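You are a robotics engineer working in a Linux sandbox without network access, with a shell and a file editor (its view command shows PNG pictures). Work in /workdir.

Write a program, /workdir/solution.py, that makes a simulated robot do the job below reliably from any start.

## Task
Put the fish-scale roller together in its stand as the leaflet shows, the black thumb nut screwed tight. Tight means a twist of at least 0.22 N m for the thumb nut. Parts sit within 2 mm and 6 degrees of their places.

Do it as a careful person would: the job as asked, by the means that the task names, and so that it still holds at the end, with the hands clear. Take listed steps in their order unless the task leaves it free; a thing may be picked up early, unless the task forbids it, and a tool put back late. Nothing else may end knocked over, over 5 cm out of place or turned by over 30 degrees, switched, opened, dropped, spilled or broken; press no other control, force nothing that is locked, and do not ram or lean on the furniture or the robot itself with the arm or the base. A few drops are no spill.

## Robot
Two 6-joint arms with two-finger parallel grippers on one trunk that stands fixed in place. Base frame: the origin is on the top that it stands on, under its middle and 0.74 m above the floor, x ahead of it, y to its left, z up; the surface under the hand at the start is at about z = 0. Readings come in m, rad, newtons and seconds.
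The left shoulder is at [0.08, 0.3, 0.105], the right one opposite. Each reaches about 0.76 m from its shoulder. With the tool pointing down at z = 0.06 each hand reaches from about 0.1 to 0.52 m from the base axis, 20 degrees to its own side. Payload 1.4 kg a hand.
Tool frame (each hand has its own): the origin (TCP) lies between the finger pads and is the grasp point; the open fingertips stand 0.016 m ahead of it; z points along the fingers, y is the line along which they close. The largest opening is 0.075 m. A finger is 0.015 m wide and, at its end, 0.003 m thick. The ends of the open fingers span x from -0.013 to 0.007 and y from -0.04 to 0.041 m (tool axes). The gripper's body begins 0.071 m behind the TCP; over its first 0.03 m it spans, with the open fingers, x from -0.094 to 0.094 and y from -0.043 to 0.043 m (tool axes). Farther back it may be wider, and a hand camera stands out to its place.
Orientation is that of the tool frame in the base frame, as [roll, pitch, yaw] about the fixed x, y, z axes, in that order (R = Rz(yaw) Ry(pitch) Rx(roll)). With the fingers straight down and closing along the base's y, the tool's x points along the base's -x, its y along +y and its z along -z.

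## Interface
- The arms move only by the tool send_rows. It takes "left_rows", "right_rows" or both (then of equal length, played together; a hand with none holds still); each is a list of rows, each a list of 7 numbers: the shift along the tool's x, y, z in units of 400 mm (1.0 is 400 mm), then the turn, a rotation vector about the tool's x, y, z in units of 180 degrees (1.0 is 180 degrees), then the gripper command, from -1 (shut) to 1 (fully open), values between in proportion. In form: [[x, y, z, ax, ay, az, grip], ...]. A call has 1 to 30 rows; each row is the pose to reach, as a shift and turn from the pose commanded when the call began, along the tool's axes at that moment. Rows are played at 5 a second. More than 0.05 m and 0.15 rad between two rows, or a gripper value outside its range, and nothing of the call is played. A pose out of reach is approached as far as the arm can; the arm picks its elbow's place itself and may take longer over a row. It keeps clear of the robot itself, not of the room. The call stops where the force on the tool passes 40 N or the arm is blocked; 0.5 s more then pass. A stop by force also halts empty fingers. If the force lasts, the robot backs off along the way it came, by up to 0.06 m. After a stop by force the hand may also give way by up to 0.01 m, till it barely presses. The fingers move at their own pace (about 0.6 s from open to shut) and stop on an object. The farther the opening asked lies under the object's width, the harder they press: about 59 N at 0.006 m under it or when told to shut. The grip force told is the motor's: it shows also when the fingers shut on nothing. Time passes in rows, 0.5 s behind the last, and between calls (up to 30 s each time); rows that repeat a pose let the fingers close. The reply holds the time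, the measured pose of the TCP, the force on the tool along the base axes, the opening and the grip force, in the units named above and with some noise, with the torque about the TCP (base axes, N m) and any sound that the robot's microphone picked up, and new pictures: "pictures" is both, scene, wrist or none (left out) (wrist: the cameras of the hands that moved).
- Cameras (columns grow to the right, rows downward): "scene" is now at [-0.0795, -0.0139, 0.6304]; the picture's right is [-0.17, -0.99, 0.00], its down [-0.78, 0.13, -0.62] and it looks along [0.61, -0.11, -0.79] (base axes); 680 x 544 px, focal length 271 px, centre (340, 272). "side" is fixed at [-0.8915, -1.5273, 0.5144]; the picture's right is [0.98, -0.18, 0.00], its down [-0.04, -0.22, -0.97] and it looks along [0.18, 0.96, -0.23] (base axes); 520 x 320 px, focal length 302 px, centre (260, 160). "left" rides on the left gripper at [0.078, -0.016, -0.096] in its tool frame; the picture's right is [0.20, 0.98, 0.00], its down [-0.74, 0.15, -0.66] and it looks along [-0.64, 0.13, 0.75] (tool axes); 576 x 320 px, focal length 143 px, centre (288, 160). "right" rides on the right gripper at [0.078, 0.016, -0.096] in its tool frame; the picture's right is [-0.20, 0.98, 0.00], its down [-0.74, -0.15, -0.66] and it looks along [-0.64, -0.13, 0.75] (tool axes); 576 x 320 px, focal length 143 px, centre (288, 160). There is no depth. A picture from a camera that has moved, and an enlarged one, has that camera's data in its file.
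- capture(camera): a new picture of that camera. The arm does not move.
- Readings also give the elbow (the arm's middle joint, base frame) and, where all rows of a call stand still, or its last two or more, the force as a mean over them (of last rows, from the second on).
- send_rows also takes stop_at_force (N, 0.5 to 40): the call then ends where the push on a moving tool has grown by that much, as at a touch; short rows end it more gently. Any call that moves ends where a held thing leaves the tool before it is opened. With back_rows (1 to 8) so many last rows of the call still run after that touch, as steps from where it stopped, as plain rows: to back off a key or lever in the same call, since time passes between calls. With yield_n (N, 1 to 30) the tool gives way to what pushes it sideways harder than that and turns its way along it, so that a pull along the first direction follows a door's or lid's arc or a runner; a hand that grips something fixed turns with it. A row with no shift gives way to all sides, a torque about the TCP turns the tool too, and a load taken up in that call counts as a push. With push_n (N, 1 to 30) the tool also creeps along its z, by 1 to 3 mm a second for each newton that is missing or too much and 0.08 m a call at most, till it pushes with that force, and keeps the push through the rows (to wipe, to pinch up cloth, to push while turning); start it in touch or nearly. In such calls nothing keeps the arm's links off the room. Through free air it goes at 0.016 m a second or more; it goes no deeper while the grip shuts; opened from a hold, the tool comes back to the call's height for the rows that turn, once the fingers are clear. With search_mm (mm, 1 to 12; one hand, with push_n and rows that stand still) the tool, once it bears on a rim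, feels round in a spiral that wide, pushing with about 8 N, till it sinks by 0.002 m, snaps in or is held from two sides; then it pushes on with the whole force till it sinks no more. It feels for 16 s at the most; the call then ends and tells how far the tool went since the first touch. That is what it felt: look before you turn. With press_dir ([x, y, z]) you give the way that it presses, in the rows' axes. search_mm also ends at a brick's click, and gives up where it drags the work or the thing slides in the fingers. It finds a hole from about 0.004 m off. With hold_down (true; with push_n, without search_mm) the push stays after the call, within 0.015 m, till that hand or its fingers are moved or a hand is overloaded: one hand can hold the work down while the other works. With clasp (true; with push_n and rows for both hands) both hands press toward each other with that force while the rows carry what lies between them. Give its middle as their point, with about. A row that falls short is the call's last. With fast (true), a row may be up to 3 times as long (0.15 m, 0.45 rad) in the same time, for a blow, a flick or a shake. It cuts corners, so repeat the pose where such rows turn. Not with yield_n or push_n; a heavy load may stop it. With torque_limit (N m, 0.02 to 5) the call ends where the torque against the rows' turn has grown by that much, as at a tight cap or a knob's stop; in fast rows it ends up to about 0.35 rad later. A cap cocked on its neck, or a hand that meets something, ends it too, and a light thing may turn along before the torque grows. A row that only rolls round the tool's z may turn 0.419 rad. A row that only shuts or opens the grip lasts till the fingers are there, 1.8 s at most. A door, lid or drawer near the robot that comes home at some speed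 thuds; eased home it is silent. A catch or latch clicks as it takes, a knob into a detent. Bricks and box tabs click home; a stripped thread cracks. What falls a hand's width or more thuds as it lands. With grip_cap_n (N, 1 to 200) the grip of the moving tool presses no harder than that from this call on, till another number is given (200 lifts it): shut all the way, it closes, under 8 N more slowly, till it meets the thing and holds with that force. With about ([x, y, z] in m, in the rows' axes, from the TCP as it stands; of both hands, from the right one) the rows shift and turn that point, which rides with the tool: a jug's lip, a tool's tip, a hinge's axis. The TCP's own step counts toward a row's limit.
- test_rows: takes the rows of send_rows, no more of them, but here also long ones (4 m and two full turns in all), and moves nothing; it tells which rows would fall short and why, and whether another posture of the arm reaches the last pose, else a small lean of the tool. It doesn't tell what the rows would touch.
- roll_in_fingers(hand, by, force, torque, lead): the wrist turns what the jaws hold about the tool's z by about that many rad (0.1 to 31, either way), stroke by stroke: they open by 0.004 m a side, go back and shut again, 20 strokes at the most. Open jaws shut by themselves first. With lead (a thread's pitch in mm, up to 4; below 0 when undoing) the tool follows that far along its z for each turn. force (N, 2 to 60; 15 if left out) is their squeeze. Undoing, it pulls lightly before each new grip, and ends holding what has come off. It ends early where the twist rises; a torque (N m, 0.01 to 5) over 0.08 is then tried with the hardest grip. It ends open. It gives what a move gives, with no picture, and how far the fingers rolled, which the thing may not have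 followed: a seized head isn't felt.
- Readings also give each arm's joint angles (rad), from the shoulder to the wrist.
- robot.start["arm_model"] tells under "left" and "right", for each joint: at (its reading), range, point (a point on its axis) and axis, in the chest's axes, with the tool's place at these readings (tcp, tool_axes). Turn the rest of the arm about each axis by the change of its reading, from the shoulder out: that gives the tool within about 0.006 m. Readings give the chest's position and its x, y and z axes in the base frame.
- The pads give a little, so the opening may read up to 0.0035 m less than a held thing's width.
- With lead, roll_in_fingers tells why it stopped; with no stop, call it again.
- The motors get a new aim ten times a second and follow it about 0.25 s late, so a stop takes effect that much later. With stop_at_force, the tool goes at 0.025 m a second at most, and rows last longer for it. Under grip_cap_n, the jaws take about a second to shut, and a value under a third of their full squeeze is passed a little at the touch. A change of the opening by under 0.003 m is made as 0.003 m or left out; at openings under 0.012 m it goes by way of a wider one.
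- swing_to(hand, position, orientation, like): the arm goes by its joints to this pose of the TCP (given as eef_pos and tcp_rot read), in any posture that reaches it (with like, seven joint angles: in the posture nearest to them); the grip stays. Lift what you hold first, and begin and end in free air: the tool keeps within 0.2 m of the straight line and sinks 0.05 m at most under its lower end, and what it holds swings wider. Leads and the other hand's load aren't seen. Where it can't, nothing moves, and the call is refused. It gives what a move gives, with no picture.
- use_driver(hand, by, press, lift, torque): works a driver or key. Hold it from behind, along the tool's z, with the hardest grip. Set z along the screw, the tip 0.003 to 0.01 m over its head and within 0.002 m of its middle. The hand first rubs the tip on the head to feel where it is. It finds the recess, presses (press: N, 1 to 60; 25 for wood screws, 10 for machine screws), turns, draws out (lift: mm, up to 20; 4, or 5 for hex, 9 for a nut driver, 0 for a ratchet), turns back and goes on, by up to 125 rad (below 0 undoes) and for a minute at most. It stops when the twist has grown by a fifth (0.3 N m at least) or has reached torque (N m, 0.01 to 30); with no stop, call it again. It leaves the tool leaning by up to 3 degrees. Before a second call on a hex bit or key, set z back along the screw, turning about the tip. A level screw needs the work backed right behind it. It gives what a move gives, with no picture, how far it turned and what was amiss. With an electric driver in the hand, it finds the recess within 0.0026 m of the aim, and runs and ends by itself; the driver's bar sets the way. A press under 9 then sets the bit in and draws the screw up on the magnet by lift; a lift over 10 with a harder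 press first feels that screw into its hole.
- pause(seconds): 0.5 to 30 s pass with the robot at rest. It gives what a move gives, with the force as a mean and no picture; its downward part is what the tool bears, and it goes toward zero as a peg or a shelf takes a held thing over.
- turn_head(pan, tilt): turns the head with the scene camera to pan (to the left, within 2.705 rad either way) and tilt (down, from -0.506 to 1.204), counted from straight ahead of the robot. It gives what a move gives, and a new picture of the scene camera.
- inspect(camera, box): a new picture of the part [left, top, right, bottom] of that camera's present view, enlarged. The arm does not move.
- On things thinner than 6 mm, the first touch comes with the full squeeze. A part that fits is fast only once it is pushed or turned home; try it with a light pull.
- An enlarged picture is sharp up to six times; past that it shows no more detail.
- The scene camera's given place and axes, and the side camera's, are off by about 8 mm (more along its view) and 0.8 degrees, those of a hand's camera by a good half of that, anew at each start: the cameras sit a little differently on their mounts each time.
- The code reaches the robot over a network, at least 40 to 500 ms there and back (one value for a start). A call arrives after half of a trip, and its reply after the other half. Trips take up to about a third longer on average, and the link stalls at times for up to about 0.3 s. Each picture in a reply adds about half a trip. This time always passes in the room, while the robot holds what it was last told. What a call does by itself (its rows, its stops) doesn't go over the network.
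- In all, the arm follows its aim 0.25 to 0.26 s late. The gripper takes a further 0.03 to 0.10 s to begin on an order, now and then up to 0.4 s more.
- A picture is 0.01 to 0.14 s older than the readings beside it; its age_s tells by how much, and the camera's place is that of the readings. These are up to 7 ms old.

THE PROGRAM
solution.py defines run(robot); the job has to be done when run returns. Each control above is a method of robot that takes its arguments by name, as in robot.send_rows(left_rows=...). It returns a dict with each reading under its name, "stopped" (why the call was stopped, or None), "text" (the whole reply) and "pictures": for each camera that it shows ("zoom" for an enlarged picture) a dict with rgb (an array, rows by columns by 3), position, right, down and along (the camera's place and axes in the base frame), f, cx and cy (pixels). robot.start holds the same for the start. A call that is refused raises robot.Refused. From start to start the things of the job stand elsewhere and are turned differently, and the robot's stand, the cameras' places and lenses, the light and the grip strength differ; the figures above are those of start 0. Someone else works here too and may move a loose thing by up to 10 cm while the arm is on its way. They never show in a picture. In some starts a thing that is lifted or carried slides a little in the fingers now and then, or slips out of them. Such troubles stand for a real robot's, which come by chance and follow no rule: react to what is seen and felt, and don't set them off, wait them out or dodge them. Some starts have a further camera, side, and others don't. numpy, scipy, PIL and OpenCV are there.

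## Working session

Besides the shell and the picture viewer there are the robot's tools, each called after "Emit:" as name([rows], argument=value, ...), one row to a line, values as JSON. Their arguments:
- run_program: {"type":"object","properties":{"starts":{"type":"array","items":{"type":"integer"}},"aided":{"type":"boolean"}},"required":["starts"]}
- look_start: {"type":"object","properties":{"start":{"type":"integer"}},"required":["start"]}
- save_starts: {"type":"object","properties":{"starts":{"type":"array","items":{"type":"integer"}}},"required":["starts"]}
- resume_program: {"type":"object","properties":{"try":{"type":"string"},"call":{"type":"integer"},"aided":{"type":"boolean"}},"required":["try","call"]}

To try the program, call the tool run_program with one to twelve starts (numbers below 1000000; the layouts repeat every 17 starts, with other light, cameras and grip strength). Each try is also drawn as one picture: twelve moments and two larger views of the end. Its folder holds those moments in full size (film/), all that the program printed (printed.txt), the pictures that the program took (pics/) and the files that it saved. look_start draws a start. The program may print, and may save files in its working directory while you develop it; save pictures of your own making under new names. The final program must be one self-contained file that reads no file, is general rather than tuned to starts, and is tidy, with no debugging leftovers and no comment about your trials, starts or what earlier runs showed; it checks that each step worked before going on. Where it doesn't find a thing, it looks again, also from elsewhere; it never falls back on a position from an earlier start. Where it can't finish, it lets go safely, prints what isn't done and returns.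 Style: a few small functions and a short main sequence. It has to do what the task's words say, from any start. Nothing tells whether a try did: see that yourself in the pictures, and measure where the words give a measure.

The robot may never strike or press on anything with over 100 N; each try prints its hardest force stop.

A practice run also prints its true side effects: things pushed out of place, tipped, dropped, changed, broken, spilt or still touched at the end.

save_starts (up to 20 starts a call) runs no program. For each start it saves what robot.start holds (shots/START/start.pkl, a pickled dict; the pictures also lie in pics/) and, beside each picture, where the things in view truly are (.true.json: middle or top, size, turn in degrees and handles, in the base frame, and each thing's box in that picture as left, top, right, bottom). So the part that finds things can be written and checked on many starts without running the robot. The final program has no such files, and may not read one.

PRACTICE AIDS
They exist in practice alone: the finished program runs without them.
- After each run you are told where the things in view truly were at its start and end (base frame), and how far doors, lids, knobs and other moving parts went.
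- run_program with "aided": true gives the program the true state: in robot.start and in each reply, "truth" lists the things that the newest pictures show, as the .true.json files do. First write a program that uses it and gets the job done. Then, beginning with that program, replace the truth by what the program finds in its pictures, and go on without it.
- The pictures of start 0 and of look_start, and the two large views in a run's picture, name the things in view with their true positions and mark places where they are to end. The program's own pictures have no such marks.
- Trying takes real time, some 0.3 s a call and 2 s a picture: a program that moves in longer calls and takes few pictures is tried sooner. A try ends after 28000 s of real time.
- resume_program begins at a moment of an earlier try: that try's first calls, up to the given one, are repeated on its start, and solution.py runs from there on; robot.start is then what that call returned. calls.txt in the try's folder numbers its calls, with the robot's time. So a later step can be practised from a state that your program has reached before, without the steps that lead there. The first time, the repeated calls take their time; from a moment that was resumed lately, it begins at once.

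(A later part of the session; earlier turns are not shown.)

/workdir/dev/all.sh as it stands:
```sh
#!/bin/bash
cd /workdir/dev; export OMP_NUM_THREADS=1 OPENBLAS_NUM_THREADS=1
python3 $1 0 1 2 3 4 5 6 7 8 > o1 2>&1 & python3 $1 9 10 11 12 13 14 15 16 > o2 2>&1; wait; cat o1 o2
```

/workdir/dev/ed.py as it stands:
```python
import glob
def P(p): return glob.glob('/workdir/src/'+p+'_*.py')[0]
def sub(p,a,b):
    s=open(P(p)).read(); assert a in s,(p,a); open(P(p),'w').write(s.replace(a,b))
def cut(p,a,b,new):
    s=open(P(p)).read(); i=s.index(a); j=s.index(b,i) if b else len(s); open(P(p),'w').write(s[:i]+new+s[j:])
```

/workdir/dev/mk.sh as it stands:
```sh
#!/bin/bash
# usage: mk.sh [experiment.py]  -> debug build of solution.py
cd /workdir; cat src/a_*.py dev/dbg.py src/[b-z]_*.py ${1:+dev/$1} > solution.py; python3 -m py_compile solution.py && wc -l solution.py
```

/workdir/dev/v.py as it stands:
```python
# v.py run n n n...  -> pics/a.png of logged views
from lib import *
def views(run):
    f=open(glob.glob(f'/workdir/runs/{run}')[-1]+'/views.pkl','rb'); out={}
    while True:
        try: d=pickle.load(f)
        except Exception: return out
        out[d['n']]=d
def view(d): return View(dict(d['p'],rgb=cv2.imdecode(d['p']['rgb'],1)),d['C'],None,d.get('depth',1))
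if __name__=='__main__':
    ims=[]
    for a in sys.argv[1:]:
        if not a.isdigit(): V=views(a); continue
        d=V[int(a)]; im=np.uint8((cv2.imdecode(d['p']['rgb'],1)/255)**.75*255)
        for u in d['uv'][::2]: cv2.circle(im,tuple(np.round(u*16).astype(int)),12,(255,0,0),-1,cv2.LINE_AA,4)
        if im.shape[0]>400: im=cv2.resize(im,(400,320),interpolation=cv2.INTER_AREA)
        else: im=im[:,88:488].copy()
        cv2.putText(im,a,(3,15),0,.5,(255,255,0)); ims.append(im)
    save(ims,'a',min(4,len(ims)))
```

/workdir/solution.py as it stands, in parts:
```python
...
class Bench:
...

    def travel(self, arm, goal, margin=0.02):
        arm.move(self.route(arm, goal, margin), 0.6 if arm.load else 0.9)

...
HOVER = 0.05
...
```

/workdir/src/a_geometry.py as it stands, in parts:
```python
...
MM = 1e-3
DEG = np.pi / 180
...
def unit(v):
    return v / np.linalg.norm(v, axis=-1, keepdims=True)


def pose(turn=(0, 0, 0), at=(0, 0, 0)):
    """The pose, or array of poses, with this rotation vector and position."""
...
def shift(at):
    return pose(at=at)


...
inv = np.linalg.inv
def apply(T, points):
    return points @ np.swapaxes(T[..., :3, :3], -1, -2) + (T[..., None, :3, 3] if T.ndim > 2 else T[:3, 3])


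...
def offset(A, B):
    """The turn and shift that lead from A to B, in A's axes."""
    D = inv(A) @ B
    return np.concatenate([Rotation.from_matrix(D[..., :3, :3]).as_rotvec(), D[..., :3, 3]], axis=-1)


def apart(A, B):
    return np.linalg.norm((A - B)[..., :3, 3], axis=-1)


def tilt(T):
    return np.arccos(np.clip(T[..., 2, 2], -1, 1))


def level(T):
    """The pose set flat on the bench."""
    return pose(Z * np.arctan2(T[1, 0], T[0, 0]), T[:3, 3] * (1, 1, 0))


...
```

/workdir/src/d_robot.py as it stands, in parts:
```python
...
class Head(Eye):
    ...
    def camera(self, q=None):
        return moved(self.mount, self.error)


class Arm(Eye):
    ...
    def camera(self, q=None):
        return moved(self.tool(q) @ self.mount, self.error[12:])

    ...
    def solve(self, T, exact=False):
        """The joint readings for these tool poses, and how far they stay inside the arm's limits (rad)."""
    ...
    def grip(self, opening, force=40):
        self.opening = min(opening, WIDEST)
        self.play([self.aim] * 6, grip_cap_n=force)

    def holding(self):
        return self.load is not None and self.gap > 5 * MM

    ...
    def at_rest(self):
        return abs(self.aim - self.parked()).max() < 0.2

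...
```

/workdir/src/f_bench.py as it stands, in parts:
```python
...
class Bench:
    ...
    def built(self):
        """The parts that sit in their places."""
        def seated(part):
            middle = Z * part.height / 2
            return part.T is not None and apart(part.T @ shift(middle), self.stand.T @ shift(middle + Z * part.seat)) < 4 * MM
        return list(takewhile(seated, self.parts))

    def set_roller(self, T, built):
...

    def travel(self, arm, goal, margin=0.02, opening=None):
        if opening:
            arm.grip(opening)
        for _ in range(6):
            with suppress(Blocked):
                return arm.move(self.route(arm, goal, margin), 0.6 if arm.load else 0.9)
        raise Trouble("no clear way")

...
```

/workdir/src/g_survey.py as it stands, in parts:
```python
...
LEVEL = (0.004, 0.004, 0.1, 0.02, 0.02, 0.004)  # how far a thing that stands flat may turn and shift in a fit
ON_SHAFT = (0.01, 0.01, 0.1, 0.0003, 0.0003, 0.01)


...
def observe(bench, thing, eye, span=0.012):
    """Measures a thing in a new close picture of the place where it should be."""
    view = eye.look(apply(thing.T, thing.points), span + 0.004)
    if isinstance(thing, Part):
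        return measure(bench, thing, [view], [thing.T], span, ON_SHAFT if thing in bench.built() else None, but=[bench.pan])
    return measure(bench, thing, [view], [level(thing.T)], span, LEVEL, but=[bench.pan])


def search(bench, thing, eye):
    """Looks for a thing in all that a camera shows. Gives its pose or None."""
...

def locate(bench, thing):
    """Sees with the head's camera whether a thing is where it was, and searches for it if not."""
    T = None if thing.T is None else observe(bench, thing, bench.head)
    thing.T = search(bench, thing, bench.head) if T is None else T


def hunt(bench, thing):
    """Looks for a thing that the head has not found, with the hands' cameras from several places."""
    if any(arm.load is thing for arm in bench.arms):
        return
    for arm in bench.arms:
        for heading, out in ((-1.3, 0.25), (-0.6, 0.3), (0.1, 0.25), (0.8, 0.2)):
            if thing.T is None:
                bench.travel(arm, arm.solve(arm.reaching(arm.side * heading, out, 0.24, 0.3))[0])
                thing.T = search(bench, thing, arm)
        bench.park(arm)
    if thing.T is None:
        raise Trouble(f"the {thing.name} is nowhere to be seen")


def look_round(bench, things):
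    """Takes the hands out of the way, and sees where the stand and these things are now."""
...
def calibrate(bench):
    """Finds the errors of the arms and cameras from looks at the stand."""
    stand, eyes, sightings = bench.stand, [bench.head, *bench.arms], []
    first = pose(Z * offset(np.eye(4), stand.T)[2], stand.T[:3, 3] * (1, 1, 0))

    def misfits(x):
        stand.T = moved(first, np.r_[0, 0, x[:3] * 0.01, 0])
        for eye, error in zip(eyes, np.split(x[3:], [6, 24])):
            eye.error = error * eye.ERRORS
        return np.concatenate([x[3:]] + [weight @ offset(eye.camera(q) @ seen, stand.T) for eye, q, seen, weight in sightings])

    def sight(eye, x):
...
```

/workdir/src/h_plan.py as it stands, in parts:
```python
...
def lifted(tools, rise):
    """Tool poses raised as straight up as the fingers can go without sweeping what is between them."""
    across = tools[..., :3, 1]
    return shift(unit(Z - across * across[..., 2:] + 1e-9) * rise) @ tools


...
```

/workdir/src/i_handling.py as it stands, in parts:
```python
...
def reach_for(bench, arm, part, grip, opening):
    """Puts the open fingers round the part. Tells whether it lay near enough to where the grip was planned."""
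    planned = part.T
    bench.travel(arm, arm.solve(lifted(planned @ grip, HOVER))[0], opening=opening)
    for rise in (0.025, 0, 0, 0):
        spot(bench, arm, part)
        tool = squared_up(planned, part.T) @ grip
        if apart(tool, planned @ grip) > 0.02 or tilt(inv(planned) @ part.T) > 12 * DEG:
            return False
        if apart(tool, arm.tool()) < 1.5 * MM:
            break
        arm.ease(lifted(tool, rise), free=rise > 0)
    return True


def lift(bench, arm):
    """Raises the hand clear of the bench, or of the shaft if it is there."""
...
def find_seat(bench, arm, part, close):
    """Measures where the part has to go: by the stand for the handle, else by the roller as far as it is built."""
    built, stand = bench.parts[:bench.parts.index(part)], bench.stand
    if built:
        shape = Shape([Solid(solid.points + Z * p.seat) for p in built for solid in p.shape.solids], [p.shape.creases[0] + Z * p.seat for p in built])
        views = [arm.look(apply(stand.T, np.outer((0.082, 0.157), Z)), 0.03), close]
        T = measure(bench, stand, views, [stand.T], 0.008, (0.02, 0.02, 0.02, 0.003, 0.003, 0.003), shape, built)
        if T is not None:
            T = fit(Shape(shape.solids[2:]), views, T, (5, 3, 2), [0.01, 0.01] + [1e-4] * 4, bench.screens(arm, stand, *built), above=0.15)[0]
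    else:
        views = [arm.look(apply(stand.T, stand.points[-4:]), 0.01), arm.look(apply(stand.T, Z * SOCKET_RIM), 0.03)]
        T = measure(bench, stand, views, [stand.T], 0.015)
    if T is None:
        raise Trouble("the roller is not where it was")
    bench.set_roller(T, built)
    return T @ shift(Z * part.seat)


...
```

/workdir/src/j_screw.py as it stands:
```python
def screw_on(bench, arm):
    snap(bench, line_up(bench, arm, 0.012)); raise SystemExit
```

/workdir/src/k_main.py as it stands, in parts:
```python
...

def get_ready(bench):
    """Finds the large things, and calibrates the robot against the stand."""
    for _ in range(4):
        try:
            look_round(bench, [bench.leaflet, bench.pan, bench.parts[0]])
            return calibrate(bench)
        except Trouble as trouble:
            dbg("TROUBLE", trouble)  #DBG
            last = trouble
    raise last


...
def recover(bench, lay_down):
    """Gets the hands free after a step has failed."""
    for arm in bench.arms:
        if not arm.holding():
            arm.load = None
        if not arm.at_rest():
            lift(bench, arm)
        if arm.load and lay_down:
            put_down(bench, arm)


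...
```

```bash
cd /workdir/dev; python3 - <<'EOF'
from ed import *
sub('f','''margin=0.02, opening=None):
        if opening:
            arm.grip(opening)
''','''margin=0.02):
''')
sub('i','''    bench.travel(arm, arm.solve(lifted(planned @ grip, HOVER))[0], opening=opening)
''','''    arm.grip(opening)
    bench.travel(arm, arm.solve(lifted(planned @ grip, HOVER))[0])
''')
sub('i','above=0.15)','above=max(0.13, part.seat + MM))')
sub('g','ON_SHAFT = (0.01, 0.01, 0.1, 0.0003, 0.0003, 0.01)\n','')
sub('g','span, ON_SHAFT if thing in bench.built() else None, but','span, but')
cut('g','def locate(','def hunt(','''def locate(bench, thing):
    """Sees with the head's camera whether a thing is where it was, and searches for it if not."""
    T = None if thing.T is None else observe(bench, thing, bench.head)
    if T is None:
        T = search(bench, thing, bench.head)
    elif isinstance(thing, Part) and tilt(inv(T) @ thing.T) < 15 * DEG:
        across_view = np.cross((T - thing.T)[:3, 3], unit((T - bench.head.camera())[:3, 3]))
        T = thing.T if np.linalg.norm(across_view) < 4 * MM else T
    thing.T = T


''')
sub('g','first = pose(Z * offset(np.eye(4), stand.T)[2], stand.T[:3, 3] * (1, 1, 0))','first = level(stand.T)')
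sub('d','self.gap > 5 * MM','self.gap > 0.6 * self.load.bands[:, 0].min()')
sub('f','''            middle = Z * part.height / 2
            return part.T is not None and apart(part.T @ shift(middle), self.stand.T @ shift(middle + Z * part.seat)) < 4 * MM
        return list(takewhile(seated, self.parts))
''','''            miss = apply(inv(self.stand.T) @ part.T, Z * part.height / 2) - Z * (part.seat + part.height / 2)
            return np.linalg.norm(miss / (8, 8, 4.5)) < MM
        return list(takewhile(lambda part: part.T is not None and self.stand.T is not None and seated(part), self.parts))
''')
sub('k','''        if not arm.holding():
            arm.load = None
        if not arm.at_rest():
            lift(bench, arm)
''','''        arm.grip(arm.opening)
        if not arm.holding():
            arm.load = None
        if not arm.at_rest():
            with suppress(Trouble):
                lift(bench, arm)
''')
sub('k','''        try:
            look_round(bench, [bench.leaflet, bench.pan, bench.parts[0]])
            return calibrate(bench)
''','''        try:
            look_afresh(bench)
            calibrate(bench)
            return look_afresh(bench)
''')
sub('k','''def get_ready(bench):''','''def look_afresh(bench):
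    things = [bench.leaflet, bench.pan, bench.parts[0]]
    for thing in things:
        thing.T = None
    look_round(bench, things)


def get_ready(bench):''')
sub('j','raise SystemExit','raise KeyError("stop")')
EOF
./mk.sh; ./all.sh s1.py
```

```text
1278 solution.py
0 .83 -0d 2 .85 -0d 6 | .80 c1.0 e10 | .88 c1.0 e2 | .76 c1.0 e2 t5/0 | .70 c1.0 e3 X.52 | .55 c1.0 e14 t30/33 | .88 c1.0 e3 | #2 .74 c.7 e9 t72/5 X.64
1 .84 -1d 3 .76 -1d 5 | .79 c.9 e9 | .89 c1.0 e3 | .77 c1.0 e2 t4/0 | .77 c1.0 e5 X.57 | .76 c1.0 e3 | .90 c1.0 e3 | .80 c.9 e3 X.51
2 .86 -1d 3 .74 -0d 3 | .74 c1.0 e6 | .86 c1.0 e2 | .72 c1.0 e3 t4/0 | .54 c1.0 e8 X.52 | .63 c1.0 e4 t4/0 | .89 c1.0 e4 | .92 c1.0 e3 t8/0 X.59
3 .82 1d 3 .77 0d 4 | .75 c1.0 e7 | .89 c1.0 e4 | .75 c1.0 e1 t4/0 | .83 c1.0 e5 X.51 | .73 c1.0 e2 | .87 c1.0 e4 | .88 c1.0 e7 t10/0 X.56
4 .84 -0d 4 .79 -0d 6 | .76 c1.0 e5 | .89 c1.0 e3 | .74 c1.0 e3 t5/0 | .71 c1.0 e2 X.52 | .66 c1.0 e5 t4/0 | .86 c1.0 e3 | .67 c.7 e8 t7/0 X.63
5 .82 0d 3 .78 0d 4 | .80 c1.0 e6 | .89 c1.0 e5 | .73 c1.0 e3 t4/0 | .70 c1.0 e4 X.52 | .69 c1.0 e3 t4/0 | .90 c1.0 e6 | .75 c.7 e14 t14/5 X.62
6 .78 1d 3 .80 0d 5 | .75 c1.0 e6 | .88 c1.0 e2 | .71 c1.0 e2 t5/0 | .62 c1.0 e3 X.56 | .65 c1.0 e15 | .88 c1.0 e4 | #2 .83 c.8 e16 t6/0 X.37
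7 .91 0d 2 .82 -1d 5 | #1 .73 c.9 e6 | .88 c1.0 e5 | .73 c1.0 e2 t5/0 | .75 c1.0 e2 | .67 c1.0 e6 t4/0 | .87 c1.0 e5 | .60 c.8 e11 X.41
8 .84 0d 3 .78 1d 4 | .86 c1.0 e8 | .91 c1.0 e4 X.45 | .72 c1.0 e3 t4/0 | .69 c1.0 e2 X.51 | .74 c1.0 e3 | .86 c1.0 e2 X.45 | .90 c1.0 e4 t8/0 X.63
9 .82 -0d 1 .82 -0d 7 | .81 c1.0 e5 | .88 c1.0 e5 | .74 c1.0 e2 t5/0 | .77 c1.0 e4 X.47 | .71 c1.0 e4 t4/0 | .86 c1.0 e7 | .72 c.9 e4 t21/4 X.63
10 .86 1d 2 .80 -1d 5 | .74 c1.0 e6 | .90 c1.0 e5 | .74 c1.0 e2 t5/0 | .77 c1.0 e2 X.53 | .64 c1.0 e5 t4/0 | .90 c1.0 e4 | .95 c1.0 e5 t10/0 X.44
11 .73 -0d 3 .83 -2d 5 | .79 c1.0 e9 | .86 c1.0 e2 | .74 c1.0 e1 t5/0 | .64 c1.0 e8 t4/0 X.50 | .83 c1.0 e1 | .79 c.8 e5 | .85 c.9 e2 t16/0 X.68
12 .75 0d 3 .80 -1d 6 | .84 c1.0 e10 | .85 c1.0 e2 | .74 c1.0 e1 t4/0 | .75 c1.0 e2 X.49 | .76 c1.0 e3 t4/0 | .88 c1.0 e1 | .93 c1.0 e1 t7/0 X.53
13 .77 0d 2 .72 1d 6 | .85 c1.0 e8 | .86 c1.0 e5 | .70 c1.0 e3 t4/0 | .70 c1.0 e2 X.42 | .72 c1.0 e3 t3/0 | .86 c1.0 e4 | .88 c1.0 e3 t11/0 X.60
14 .89 -0d 3 .74 -2d 6 | .67 c1.0 e3 | .82 c1.0 e2 | .68 c1.0 e3 t5/0 | .73 c1.0 e2 X.55 | .70 c1.0 e2 | .81 c1.0 e2 | .68 c1.0 e5 X.50
15 .84 -0d 4 .74 -1d 4 | .73 c1.0 e10 | .90 c1.0 e2 | .74 c1.0 e3 t4/0 | .84 c1.0 e5 X.52 | .62 c1.0 e4 t3/0 | .89 c1.0 e3 | .97 c1.0 e3 t7/0 X.61
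16 .83 -0d 3 .78 -0d 6 | .67 c1.0 e6 | .89 c1.0 e4 | .71 c1.0 e2 t5/0 | .62 c1.0 e6 X.52 | .73 c1.0 e4 | .89 c1.0 e5 | X.63
```

Emit:
run_program(starts=[12,4,10,3], aided=true)

```text
start 12: the program crashed; ended at 832 s after 526 calls; force stops 0; side effects: roller knob is still touched; picture: runs/024_start12/film.png
truly, at the start (base frame, m): roller stand middle [0.236, 0.151, 0.023], turned 143.0 degrees; roller handle middle [0.474, -0.135, 0.09], turned -168.0 degrees; stitch disc middle [0.387, -0.118, 0.022], turned -77.0 degrees; narrow spacer middle [0.3, -0.03, 0.023], turned -77.0 degrees; scale drum middle [0.194, -0.16, 0.021], turned 172.0 degrees; wide spacer middle [0.299, -0.171, 0.016], turned 10.0 degrees; stitch disc middle [0.364, -0.016, 0.022], turned -77.0 degrees; thumb nut middle [0.116, -0.077, 0.01], turned -142.0 degrees; leaflet middle [0.561, 0.307, 0.133], turned -78.0 degrees; roller pan middle [0.358, -0.079, 0.016], turned -77.0 degrees; sprinkles jar middle [0.375, -0.567, 0.035], turned -82.0 degrees
truly, at the end (base frame, m): roller stand middle [0.236, 0.151, 0.023], turned 143.0 degrees; roller handle middle [0.236, 0.151, 0.094], turned 143.0 degrees; stitch disc middle [0.236, 0.151, 0.161], turned -82.0 degrees; scale drum middle [0.236, 0.151, 0.128], turned -106.0 degrees; wide spacer middle [0.236, 0.151, 0.149], turned 28.0 degrees; stitch disc middle [0.236, 0.151, 0.101], turned 6.0 degrees; thumb nut middle [0.232, 0.153, 0.199], turned -8.0 degrees; sprinkles jar middle [0.375, -0.567, 0.035], turned -82.0 degrees; roller pan middle [0.358, -0.079, 0.016], turned -78.0 degrees; leaflet middle [0.561, 0.307, 0.133], turned -78.0 degrees
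Traceback (most recent call last):
  File "solution.py", line 1273, in run
    assemble(bench)
    ~~~~~~~~^^^^^^^
  File "solution.py", line 1257, in assemble
    advance(bench, part)
    ~~~~~~~^^^^^^^^^^^^^
  File "solution.py", line 1229, in advance
    (screw_on if part is bench.parts[-1] else insert)(bench, arm)
    ~~~~~~~~~~~~~~~~~~~~~~~~~~~~~~~~~~~~~~~~~~~~~~~~~^^^^^^^^^^^^
  File "solution.py", line 1195, in screw_on
    snap(bench, line_up(bench, arm, 0.012)); raise KeyError("stop")
                                             ^^^^^^^^^^^^^^^^^^^^^^
KeyError: 'stop'

start 4: the program ran to its end; ended at 836 s after 544 calls; force stops 0; side effects: none; picture: runs/024_start4/film.png
truly, at the start (base frame, m): roller stand middle [0.221, 0.152, 0.023], turned 113.0 degrees; roller handle middle [0.463, 0.019, 0.09], turned 47.0 degrees; stitch disc middle [0.365, -0.124, 0.022], turned -89.0 degrees; narrow spacer middle [0.298, -0.02, 0.023], turned -89.0 degrees; scale drum middle [0.233, -0.095, 0.026], turned 52.0 degrees; wide spacer middle [0.165, -0.117, 0.008], turned 128.0 degrees; stitch disc middle [0.363, -0.019, 0.022], turned -89.0 degrees; thumb nut middle [0.197, -0.217, 0.01], turned 50.0 degrees; roller pan middle [0.344, -0.08, 0.016], turned -89.0 degrees; leaflet middle [0.626, 0.145, 0.133], turned -78.0 degrees; sprinkles jar middle [0.331, -0.574, 0.035], turned -88.0 degrees; pond cake middle [0.451, 0.235, -0.221], turned -83.0 degrees; garnish pan middle [0.489, -0.082, -0.247], turned -83.0 degrees
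truly, at the end (base frame, m): roller stand middle [0.221, 0.152, 0.023], turned 113.0 degrees; roller handle middle [0.221, 0.152, 0.094], turned 113.0 degrees; stitch disc middle [0.221, 0.152, 0.101], turned -88.0 degrees; scale drum middle [0.221, 0.152, 0.128], turned 16.0 degrees; wide spacer middle [0.221, 0.152, 0.149], turned -180.0 degrees; stitch disc middle [0.221, 0.152, 0.161], turned -80.0 degrees; thumb nut middle [0.197, -0.217, 0.01], turned 50.0 degrees; sprinkles jar middle [0.331, -0.574, 0.035], turned -88.0 degrees
Not done, as no hand can take the thumb nut where it lies: thumb nut

start 10: the program crashed; ended at 730 s after 493 calls; force stops 0; side effects: roller knob is still touched; picture: runs/024_start10/film.png
truly, at the start (base frame, m): roller stand middle [0.193, 0.142, 0.023], turned -158.0 degrees; roller handle middle [0.46, -0.087, 0.086], turned -84.0 degrees; stitch disc middle [0.321, -0.157, 0.022], turned -102.0 degrees; narrow spacer middle [0.278, -0.041, 0.023], turned -102.0 degrees; scale drum middle [0.232, -0.152, 0.021], turned 119.0 degrees; wide spacer middle [0.118, -0.036, 0.008], turned 1.0 degrees; stitch disc middle [0.342, -0.054, 0.022], turned -102.0 degrees; thumb nut middle [0.094, -0.118, 0.01], turned 55.0 degrees; roller pan middle [0.31, -0.109, 0.016], turned -102.0 degrees; leaflet middle [0.656, 0.178, 0.133], turned -101.0 degrees; sprinkles jar middle [0.125, -0.561, 0.035], turned -107.0 degrees; pond cake middle [0.495, 0.169, -0.221], turned -102.0 degrees; garnish pan middle [0.43, -0.144, -0.247], turned -102.0 degrees; fin pan middle [0.56, 0.483, -0.226], turned -102.0 degrees
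truly, at the end (base frame, m): roller stand middle [0.193, 0.142, 0.023], turned -158.0 degrees; roller handle middle [0.193, 0.142, 0.094], turned -68.0 degrees; stitch disc middle [0.192, 0.141, 0.101], turned -93.0 degrees; narrow spacer middle [0.192, 0.141, 0.11], turned -153.0 degrees; scale drum middle [0.193, 0.142, 0.128], turned 75.0 degrees; wide spacer middle [0.193, 0.142, 0.149], turned -83.0 degrees; stitch disc middle [0.193, 0.141, 0.161], turned -76.0 degrees; thumb nut middle [0.189, 0.145, 0.202], turned 8.0 degrees; sprinkles jar middle [0.125, -0.561, 0.035], turned -107.0 degrees; roller pan middle [0.31, -0.109, 0.016], turned -102.0 degrees
Traceback (most recent call last):
  File "solution.py", line 1273, in run
    assemble(bench)
    ~~~~~~~~^^^^^^^
  File "solution.py", line 1257, in assemble
    advance(bench, part)
    ~~~~~~~^^^^^^^^^^^^^
  File "solution.py", line 1229, in advance
    (screw_on if part is bench.parts[-1] else insert)(bench, arm)
    ~~~~~~~~~~~~~~~~~~~~~~~~~~~~~~~~~~~~~~~~~~~~~~~~~^^^^^^^^^^^^
  File "solution.py", line 1195, in screw_on
    snap(bench, line_up(bench, arm, 0.012)); raise KeyError("stop")
                                             ^^^^^^^^^^^^^^^^^^^^^^
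KeyError: 'stop'

start 3: the program ran to its end; ended at 671 s after 576 calls; force stops 0; side effects: none; picture: runs/024_start3/film.png
truly, at the start (base frame, m): roller stand middle [0.221, 0.172, 0.023], turned -23.0 degrees; roller handle middle [0.566, 0.039, 0.016], turned 13.0 degrees; stitch disc middle [0.388, -0.12, 0.022], turned -77.0 degrees; narrow spacer middle [0.301, -0.032, 0.023], turned -77.0 degrees; scale drum middle [0.24, -0.245, 0.02], turned -5.0 degrees; wide spacer middle [0.293, -0.2, 0.02], turned 100.0 degrees; stitch disc middle [0.364, -0.017, 0.022], turned -77.0 degrees; thumb nut middle [0.131, -0.034, 0.01], turned -49.0 degrees; leaflet middle [0.58, 0.273, 0.133], turned -79.0 degrees; roller pan middle [0.358, -0.08, 0.016], turned -77.0 degrees; sprinkles jar middle [0.379, -0.568, 0.035], turned -82.0 degrees; pond cake middle [0.41, 0.25, -0.221], turned -77.0 degrees; garnish pan middle [0.482, -0.062, -0.247], turned -77.0 degrees
truly, at the end (base frame, m): roller stand middle [0.221, 0.172, 0.023], turned -23.0 degrees; roller handle middle [0.221, 0.172, 0.094], turned -113.0 degrees; stitch disc middle [0.221, 0.172, 0.101], turned -88.0 degrees; narrow spacer middle [0.22, 0.172, 0.11], turned -47.0 degrees; scale drum middle [0.24, -0.245, 0.02], turned -5.0 degrees; wide spacer middle [0.293, -0.2, 0.02], turned 100.0 degrees; stitch disc middle [0.364, -0.017, 0.022], turned -77.0 degrees; thumb nut middle [0.131, -0.034, 0.01], turned -49.0 degrees; sprinkles jar middle [0.379, -0.568, 0.035], turned -82.0 degrees
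Not done, as no clear way: narrow spacer, scale drum, wide spacer, upper stitch disc, thumb nut
```

```bash
cd /workdir/runs; grep -v "measure\|sight\|search\|ease" 024_start12/dbg.txt | cut -c1-170; tail -12 024_start12/dbg.txt | cut -c1-150; tail -8 024_start10/dbg.txt | cut -c1-150; tail -2 024_start12/calls.txt | cut -c1-150
```

```text
look round 0 [239. 155.  12.] [565. 314.   2.] [364. -74.   8.] [ 476. -128.   25.]
calibrated 80.6194165996825 17 [228.21 151.52   0.  ] 
[-10.     3.39   0.56   0.79   8.73   3.88] 
[  4.64 -11.61 -13.76  66.81  22.35  49.11   5.7   -3.92  -0.03   3.13   0.91  -8.91   8.76  -3.75  -2.23  -3.78   2.29   5.36] 
[  3.25   1.32  25.63  69.52 -12.5  -43.49  -5.   -22.81   0.02  16.28   2.25  -2.16   0.1    2.55  -1.61   3.     1.32   5.18]
look round 0 [228. 152.   0.] [555. 309.   5.] [352. -78.  -4.] [ 464. -132.   13.]
look round 0 [228. 152.   0.] [352. -78.  -4.] [ 464. -132.   13.] [358. -14.  16.] [294. -29.  18.] [ 193. -158.   10.] [ 292. -169.    9.] [ 381. -117.   17.] [110. -77
plan handle right 0.57 pick 0.28 band 0 lean 60 open 0.056 tilt 1 
  gripped 0.0308 [-0.6 -0.3  0.1] 35.8
  line up [-0.78 -0.19  1.09  0.49 -5.72 10.67] [0.6 0.9 1.6]
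  line up [-1.18  0.4  -0.45 -3.2  -3.37 -3.47] [ 0.  -5.6 -3.7]
  line up [ 0.25 -0.39  0.13 -0.28 -0.23 -1.85] [ 0.9  1.4 -0.7]
  lower 0.024 [-0.2  0.3  0.1 -0.8  0.7  0.7] [ 0.8  0.9 -1.3]
  lower 0.011 [-0.3  0.4 -0.   0.1  0.2  0.8] [-0.6 -2.3 -1.1]
  lower 0.0015 [-0.2  0.5  0.1 -1.3 -0.2  1. ] [ 0.6 -1.2 -1.9]
look round 1 [228. 152.   0.] [352. -78.  -4.] [228. 152.  12.] [358. -14.  16.] [294. -29.  18.] [ 193. -158.   10.] [ 292. -169.    9.] [ 381. -117.   17.] [110. -77.  
plan lower stitch disc left 0.86 pick 0.33 band 0 lean 45 open 0.072 tilt 0 
  gripped 0.0465 [0.3 0.2 1. ] 36.2
  line up [ 2.    0.43 -0.   -2.84 -7.11 13.  ] [2.8 0.2 2.1]
  line up [ 0.15 -0.4   0.    0.07  2.51  0.33] [-1.5  0.  -1.9]
  line up [ 0.25  0.01 -0.    0.23  0.02  0.28] [-0.6 -0.2 -0.2]
  lower 0.071 [-0.6  0.1 -0.  -0.2 -0.6  0.7] [ 0.4 -0.7  1.2]
  lower 0.058 [-0.3  0.1 -0.3 -0.3  0.8  0.5] [0.9 0.  1.2]
  lower 0.005 [-0.2  0.1 -0.1 -0.2  0.2 -0.4] [ 0.4 -0.7 -1.1]
look round 2 [228. 152.   0.] [352. -78.  -4.] [228. 152.  96.] [294. -29.  18.] [ 193. -158.   10.] [ 292. -169.    9.] [ 381. -117.   17.] [110. -77.   2.]
plan narrow spacer right 0.91 pick 0.14 band 0 lean 35 open 0.058 tilt 4 
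  gripped 0.0328 [ 0.3  0.8 -0.6] 36.5
  line up [-0.27  0.68 -0.   -3.03 -5.47 13.41] [-2.4 -7.1 -6.6]
  line up [ 0.64 -0.53  0.   -1.2   1.28  0.32] [-2.1 -3.7 -3.2]
  line up [-0.67  0.61 -0.    3.5   0.07  1.13] [-3.4 -6.9 -6.3]
  line up [ 0.41 -0.65  0.   -2.32 -0.88 -0.65] [1.3 3.6 0.7]
  line up [ 0.22 -0.31 -0.   -0.12 -0.6  -0.41] [-1.6 -4.3 -3.7]
  lower 0.063 [-0.1 -0.1  0.2 -0.7 -0.8  0.4] [-0.7  0.1 -1.4]
  lower 0.05 [-0.3  0.1 -0.   0.3 -1.1 -0.9] [-1.6 -5.1 -4.3]
  lower 0.009 [-0.1  0.1  0.2 -1.6  0.5  1.2] [1.9 3.8 1. ]
look round 3 [228. 152.   0.] [353. -78.  -4.] [228. 152. 104.] [ 193. -158.   10.] [ 292. -169.    9.] [ 381. -117.   17.] [110. -77.   2.]
plan scale drum left 0.42 pick 0.18 band 0 lean 25 open 0.069 tilt 24 
TROUBLE the scale drum is not where it was
look round 3 [228. 152.   0.] [353. -78.  -4.] [228. 152. 104.] [ 103. -145.   -0.] [ 292. -169.    9.] [ 381. -117.   17.] [110. -77.   2.]
plan scale drum left 0.59 pick 0.43 band 1 lean 25 open 0.069 tilt 1 
  gripped 0.0437 [ 0.2  0.5 -0.2] 35.8
  line up [ 0.58  0.92 -0.    1.94 -7.54 12.11] [ 1.3 -3.2  3.2]
  line up [-0.19 -0.41  0.   -1.45  0.79 -0.91] [-0.5 -0.6  0.6]
  line up [ 0.14  0.25 -0.    0.28  0.32  0.92] [-1.1 -1.2 -1.2]
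  lower 0.053 [ 0.1  0.1  0.  -0.3  0.4 -0.6] [ 0.2 -0.1 -0.7]
  lower 0.04 [-0.1  0.1 -0.  -0.7 -0.4  0.1] [-0.9  1.  -2.7]
  lower 0.005 [ 0.1  0.4 -0.  -1.1  0.4 -0.7] [-1.4  0.6 -3.6]
look round 4 [228. 152.   0.] [353. -78.  -4.] [228. 152. 114.] [ 292. -169.    9.] [ 381. -117.   17.] [110. -77.   2.]
plan wide spacer left 0.74 pick 0.51 band 1 lean 25 open 0.058 tilt 2 
  gripped 0.0322 [0.  0.9 0.1] 36.3
  line up [ 0.11  0.53 -0.    7.36  0.14 11.61] [ 0.7 -2.7  2.8]
  line up [-0.56  1.4   0.    2.43  0.46 -2.  ] [-0.2 -0.1 -0.9]
  line up [ 0.07  0.08  0.    1.4   0.47 -0.74] [ 0.1  0.1 -1.4]
  lower 0.027 [ 0.  -0.1 -0.1 -0.2 -0.6 -0.7] [ 0.4  0.4 -1.6]
  lower 0.014 [ 0.  -0.   0.2  0.5  0.1 -0.2] [ 0.8  0.2 -0.4]
  lower 0.005 [-0.1 -0.1 -0.1  0.6 -0.3 -0. ] [1.6 0.3 0.4]
look round 5 [228. 152.   0.] [353. -78.  -4.] [228. 152. 140.] [ 381. -117.   17.] [110. -77.   2.]
plan upper stitch disc left 0.26 pick 0.18 band 0 lean 25 open 0.072 tilt 0 
  gripped 0.0468 [-3.   3.5 -0.3] 36.3
  line up [ 0.9   1.6  -0.    6.21 -3.74 12.16] [-0.3 -2.7  3.3]
  line up [-0.01  0.27 -0.    1.99 -0.9   2.16] [-0.9  1.5 -2.1]
  line up [ 0.13  0.2  -0.   -0.05  0.52 -0.18] [-0.2  0.6  0.9]
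  lower 0.011 [-0.2 -0.3  0.1  0.2 -0.5  0.3] [-0.7 -0.4 -0.2]
  lower 0.0015 [-0.1 -0.2  0.   0.3  0.1 -0. ] [-0.8  0.7 -1.7]
look round 6 [228. 152.   0.] [352. -78.  -4.] [228. 152. 156.] [110. -77.   2.]
plan thumb nut left 0.85 pick 0.59 band 1 lean 20 open 0.058 tilt 8 
  gripped 0.0333 [ 0.8 -0.6 -0.3] 36.5
  line up [-0.48 -0.62 -0.   -4.29  3.61  9.55] [ 1.  -2.9  2.9]
  line up [ 0.47  0.25  0.    1.14 -0.59  0.65] [-1.9  2.2 -4.4]
  measure thumb nut left 0.72 0.99 [-0.9 -1.3 -4.1  0.9 -0.6  1. ] #169 t703
   ease [ 1. -2.  2. -5. -0.  0.] [ 0.4 -0.3  0.9] [-1.1  4.7 -1.5]
  gripped 0.0333 [ 0.8 -0.6 -0.3] 36.5
   ease [-1. -2. -4.  1.  0. -1.] [-0.2  0.1 -0.6] [-0.3  4.1 -2.7]
  measure thumb nut left 0.77 0.96 [ 0.2 -1.1  4.7 -1.  -1.1 -0.3] #170 t712
  measure thumb nut left 0.82 0.95 [ 0.1 -0.3  1.4  0.1 -0.1  0.1] #171 t720
  measure stand left 0.71 0.95 [-0.8 -0.3 -0.1  1.1 -0.5 -0. ] #172 t721 #173 t721
  line up [-0.48 -0.62 -0.   -4.29  3.61  9.55] [ 1.  -2.9  2.9]
   ease [-2.  0. -4. -2.  1. -1.] [-1.   0.1  0.1] [-1.9  2.2 -4.4]
  measure thumb nut left 0.79 0.95 [ 0.1  0.1 -0.2 -0.1  0.1 -0. ] #174 t726
  measure stand left 0.69 0.86 [ 0.5 -0.2 -0.5  0.3  1.  -0.6] #175 t727 #176 t727
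  line up [ 0.47  0.25  0.    1.14 -0.59  0.65] [-1.9  2.2 -4.4]
  measure thumb nut left 0.83 0.83 [-0.4  4.2 -3.8  3.   0.7 -1. ] #160 t625
  measure thumb nut left 0.95 0.83 [-0.4  0.3 -0.   0.  -0.1 -0. ] #161 t630
  measure stand left 0.67 0.93 [-0.2 -0.5 -0.5  1.6 -5.2  3.2] #162 t631 #163 t631
  line up [-0.5   0.39 -0.    1.39  1.18  5.79] [ 0.  -2.8  1.9]
   ease [ 1. -1. -0. -1. -3. -0.] [ 0.9 -0.1  0.7] [ 0.4  0.5 -1. ]
  measure thumb nut left 0.92 0.83 [-0.  -0.2  0.8  0.1 -0.1 -0.1] #164 t636
  measure stand left 0.77 0.90 [ 0.3  0.   0.1 -0.2  1.  -0.5] #165 t637 #166 t637
  line up [ 0.03 -0.7  -0.    0.99  0.21  1.22] [ 0.4  0.5 -1. ]
525 831.2 s inspect
526 831.7 s inspect
```

```bash
cd /workdir/runs; grep -v "sight\|search\|ease" 024_start3/dbg.txt | cut -c1-170 | tail -62 | head -22;  grep -v "measure\|sight\|search\|ease" 024_start3/dbg.txt | cut -c1-170 | head -22; grep "nut\|TROUBLE" 024_start4/dbg.txt | cut -c1-150 | head -22
```

```text
  measure narrow spacer left 0.98 0.79 [-0.1  0.1 -0.  -0.  -0.2 -0.1] #108 t461
  lower 0.063 [ 0.   0.   0.  -0.   0.2  0.2] [-0.4 -1.6  0.3]
  measure narrow spacer left 0.98 0.68 [ 0.   0.   0.  -0.  -0.2 -0.1] #109 t467
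  lower 0.05 [-0.1  0.1  0.  -0.1 -0.6  1.1] [ 0.5 -0.2 -0.4]
  measure narrow spacer left 0.96 0.70 [0.2 0.1 0.  0.  0.4 0.1] #110 t477
  lower 0.009 [ 0.   0.3 -0.1 -0.6  0.2  1.3] [ 1.   1.4 -1.9]
  measure narrow spacer left 0.48 0.83 [ 0.2  0.3 -0.  -0.2  3.5  4.1] #111 t482
TROUBLE the narrow spacer is not where it was
  measure stand scene 1.00 0.75 [ 0.  -0.   0.4 -2.3  2.8 -0.4] #112 t488
  measure pan scene 0.89 0.96 [-0.1 -0.2 -0.  -0.2 -0.  -1.2] #113 t489
  measure lower stitch disc scene 0.82 0.81 [ 0.   0.3  0.   1.2 -0.3 -0.1] #114 t490
  measure scale drum scene 0.88 0.99 [ 0.1 -0.2 -0.  -0.3 -0.1  0.2] #115 t491
  measure wide spacer scene 0.76 0.99 [ 0.  -0.1 -0.   1.   1.4  3.2] #116 t492
  measure upper stitch disc scene 0.91 0.99 [-0.1 -0.5 -0.   2.   0.  -2.7] #117 t493
  measure thumb nut scene 0.94 0.98 [-0.  -0.1 -0.  -0.  -0.   0.1] #118 t494
look round 2 [231. 175.  -0.] [369. -77.  -1.] [231. 175.  96.] None [ 251. -236.    8.] [ 305. -197.   13.] [377. -13.  16.] [142. -30.   5.]
TROUBLE no clear way
  measure stand scene 1.00 0.66 [-0.  -0.   0.  -0.2  0.2 -0. ] #119 t506
  measure pan scene 0.90 0.96 [-0.1 -0.2 -0.  -0.  -0.  -1.2] #120 t507
  measure lower stitch disc scene 0.82 0.81 [ 0.   0.3  0.   1.4 -0.5 -0.5] #121 t507
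  measure scale drum scene 0.87 0.99 [ 0.1 -0.2 -0.  -0.3 -0.1  0.2] #122 t509
  measure wide spacer scene 0.76 0.99 [-0.  -0.2 -0.   1.   1.3  3. ] #123 t510
look round 0 [235. 182. -10.] [588. 276.   2.] [374. -70. -13.] [475.  37.  44.]
calibrated 33.14533043545228 16 [231.19 175.13   0.  ] 
[ -1.25   8.21   2.13   0.75  -3.26 -11.7 ] 
[ 0.82 -0.6  -1.02  1.66 28.56 -6.95  0.45 -6.26 -0.01  0.74  1.18  3.1  -0.16  0.51  0.59  0.17  0.   -0.95] 
[  8.57   3.87  -5.25 -63.7    7.54  26.    -9.89 -17.78   0.06  -4.11   0.93  -1.34  -5.72  -1.43  -1.13   1.12   4.27  -7.49]
look round 0 [231. 175.  -0.] [595. 277.   0.] [369. -77.  -1.] [502.  31.  23.]
look round 0 [231. 175.  -0.] [369. -77.  -1.] [502.  31.  23.] [ 400. -115.   16.] [312. -28.  18.] [ 251. -236.    8.] [ 305. -197.   13.] [377. -13.  16.] [142. -30.  
plan handle left 5.12 pick 1.50 band 4 lean 130 open 0.053 tilt 98 [348. 403.  31.]
  gripped 0.0235 [ 0.   0.7 -0.7] 33.7
look round 0 [231. 175.  -0.] [369. -77.  -1.] [332. 402.  27.] [ 400. -115.   16.] [312. -28.  18.] [ 251. -236.    8.] [ 305. -197.   13.] [377. -13.  16.] [142. -30.  
plan handle left 1.49 pick 0.59 band 0 lean 70 open 0.056 tilt 97 
  gripped 0.0311 [-0.6 -0.2  4.8] 34.2
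look round 0 [231. 175.   0.] [369. -77.  -1.] [258. 271.  31.] [ 400. -115.   16.] [312. -28.  18.] [ 251. -236.    8.] [ 305. -197.   13.] [377. -13.  16.] [142. -30.  
plan handle left 1.28 pick 0.18 band 0 lean 70 open 0.056 tilt 99 
plan handle left 1.49 pick 0.96 band 1 lean 60 open 0.022 tilt 84 
  gripped 0.0092 [0.7 0.9 5.5] 37.4
  line up [ 2.27 -2.49  4.47 -8.98 -0.4   5.86] [-1.8 -2.3  3.2]
  line up [ 0.6   1.62 -0.78 -7.46  3.3  -4.89] [ 0.7  0.2 -3.3]
  line up [ 0.24  0.34 -0.03 -0.94  1.39  0.52] [-3.9 -2.2  1.7]
  line up [-0.08  0.1   0.56 -1.72  0.04 -1.84] [ 0.1  0.5 -3. ]
  line up [ 0.2   0.26 -0.26  0.69  1.11 -0.71] [-1.   0.4 -0.3]
  lower 0.024 [-0.  -0.2 -0.   0.6 -1.1  0.8] [ 1.   0.9 -0.6]
search thumb nut scene [ 192. -210.   20.] 0.87
  measure thumb nut scene 0.89 0.98 [-0.5 -1.1  0.6  1.6 -1.4 -2.6] #35 t230
  measure thumb nut scene 0.86 0.98 [-0.9 -1.1  0.3  1.9 -1.8 -3.3] #58 t295
  measure thumb nut scene 0.91 0.98 [-1.1 -0.8  0.1  1.7 -1.7 -3. ] #79 t359
  measure thumb nut scene 0.91 0.98 [-0.7 -0.8  0.3  1.8 -1.6 -3. ] #123 t505
  measure thumb nut scene 0.88 0.98 [-1.7 -1.   0.   2.1 -2.  -3.5] #147 t591
  measure thumb nut scene 0.88 0.99 [ 0.1  0.1  0.1 -0.3  0.2  0.6] #167 t658
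plan thumb nut left inf pick inf band 0 lean -150 open 0.058 tilt 6 
TROUBLE no hand can take the thumb nut where it lies
  measure thumb nut scene 0.85 0.98 [-1.6 -0.9  0.2  2.  -2.  -3.4] #171 t675
plan thumb nut left inf pick inf band 0 lean -150 open 0.058 tilt 6 
TROUBLE no hand can take the thumb nut where it lies
  measure thumb nut scene 0.89 0.98 [-1.6 -2.1  0.3  3.7 -3.4 -6.3] #175 t691
plan thumb nut left inf pick inf band 0 lean -150 open 0.058 tilt 6 
TROUBLE no hand can take the thumb nut where it lies
  measure thumb nut scene 0.89 0.98 [-1.3 -1.   0.3  2.  -2.  -3.5] #179 t707
plan thumb nut left inf pick inf band 0 lean -150 open 0.058 tilt 6 
TROUBLE no hand can take the thumb nut where it lies
  measure thumb nut scene 0.88 0.98 [-1.1 -1.1  0.3  1.9 -1.8 -3.2] #183 t722
plan thumb nut left inf pick inf band 0 lean -150 open 0.058 tilt 6 
TROUBLE no hand can take the thumb nut where it lies
  measure thumb nut scene 0.85 0.98 [-1.5 -2.   0.3  3.6 -3.3 -6.2] #187 t739
```

```bash
cd /workdir/dev; python3 v.py '024*12' 169 174 175 176 '024*10' 160 164 165 166 '024*3' 110 111 114 118
```

```text
(no output)
```

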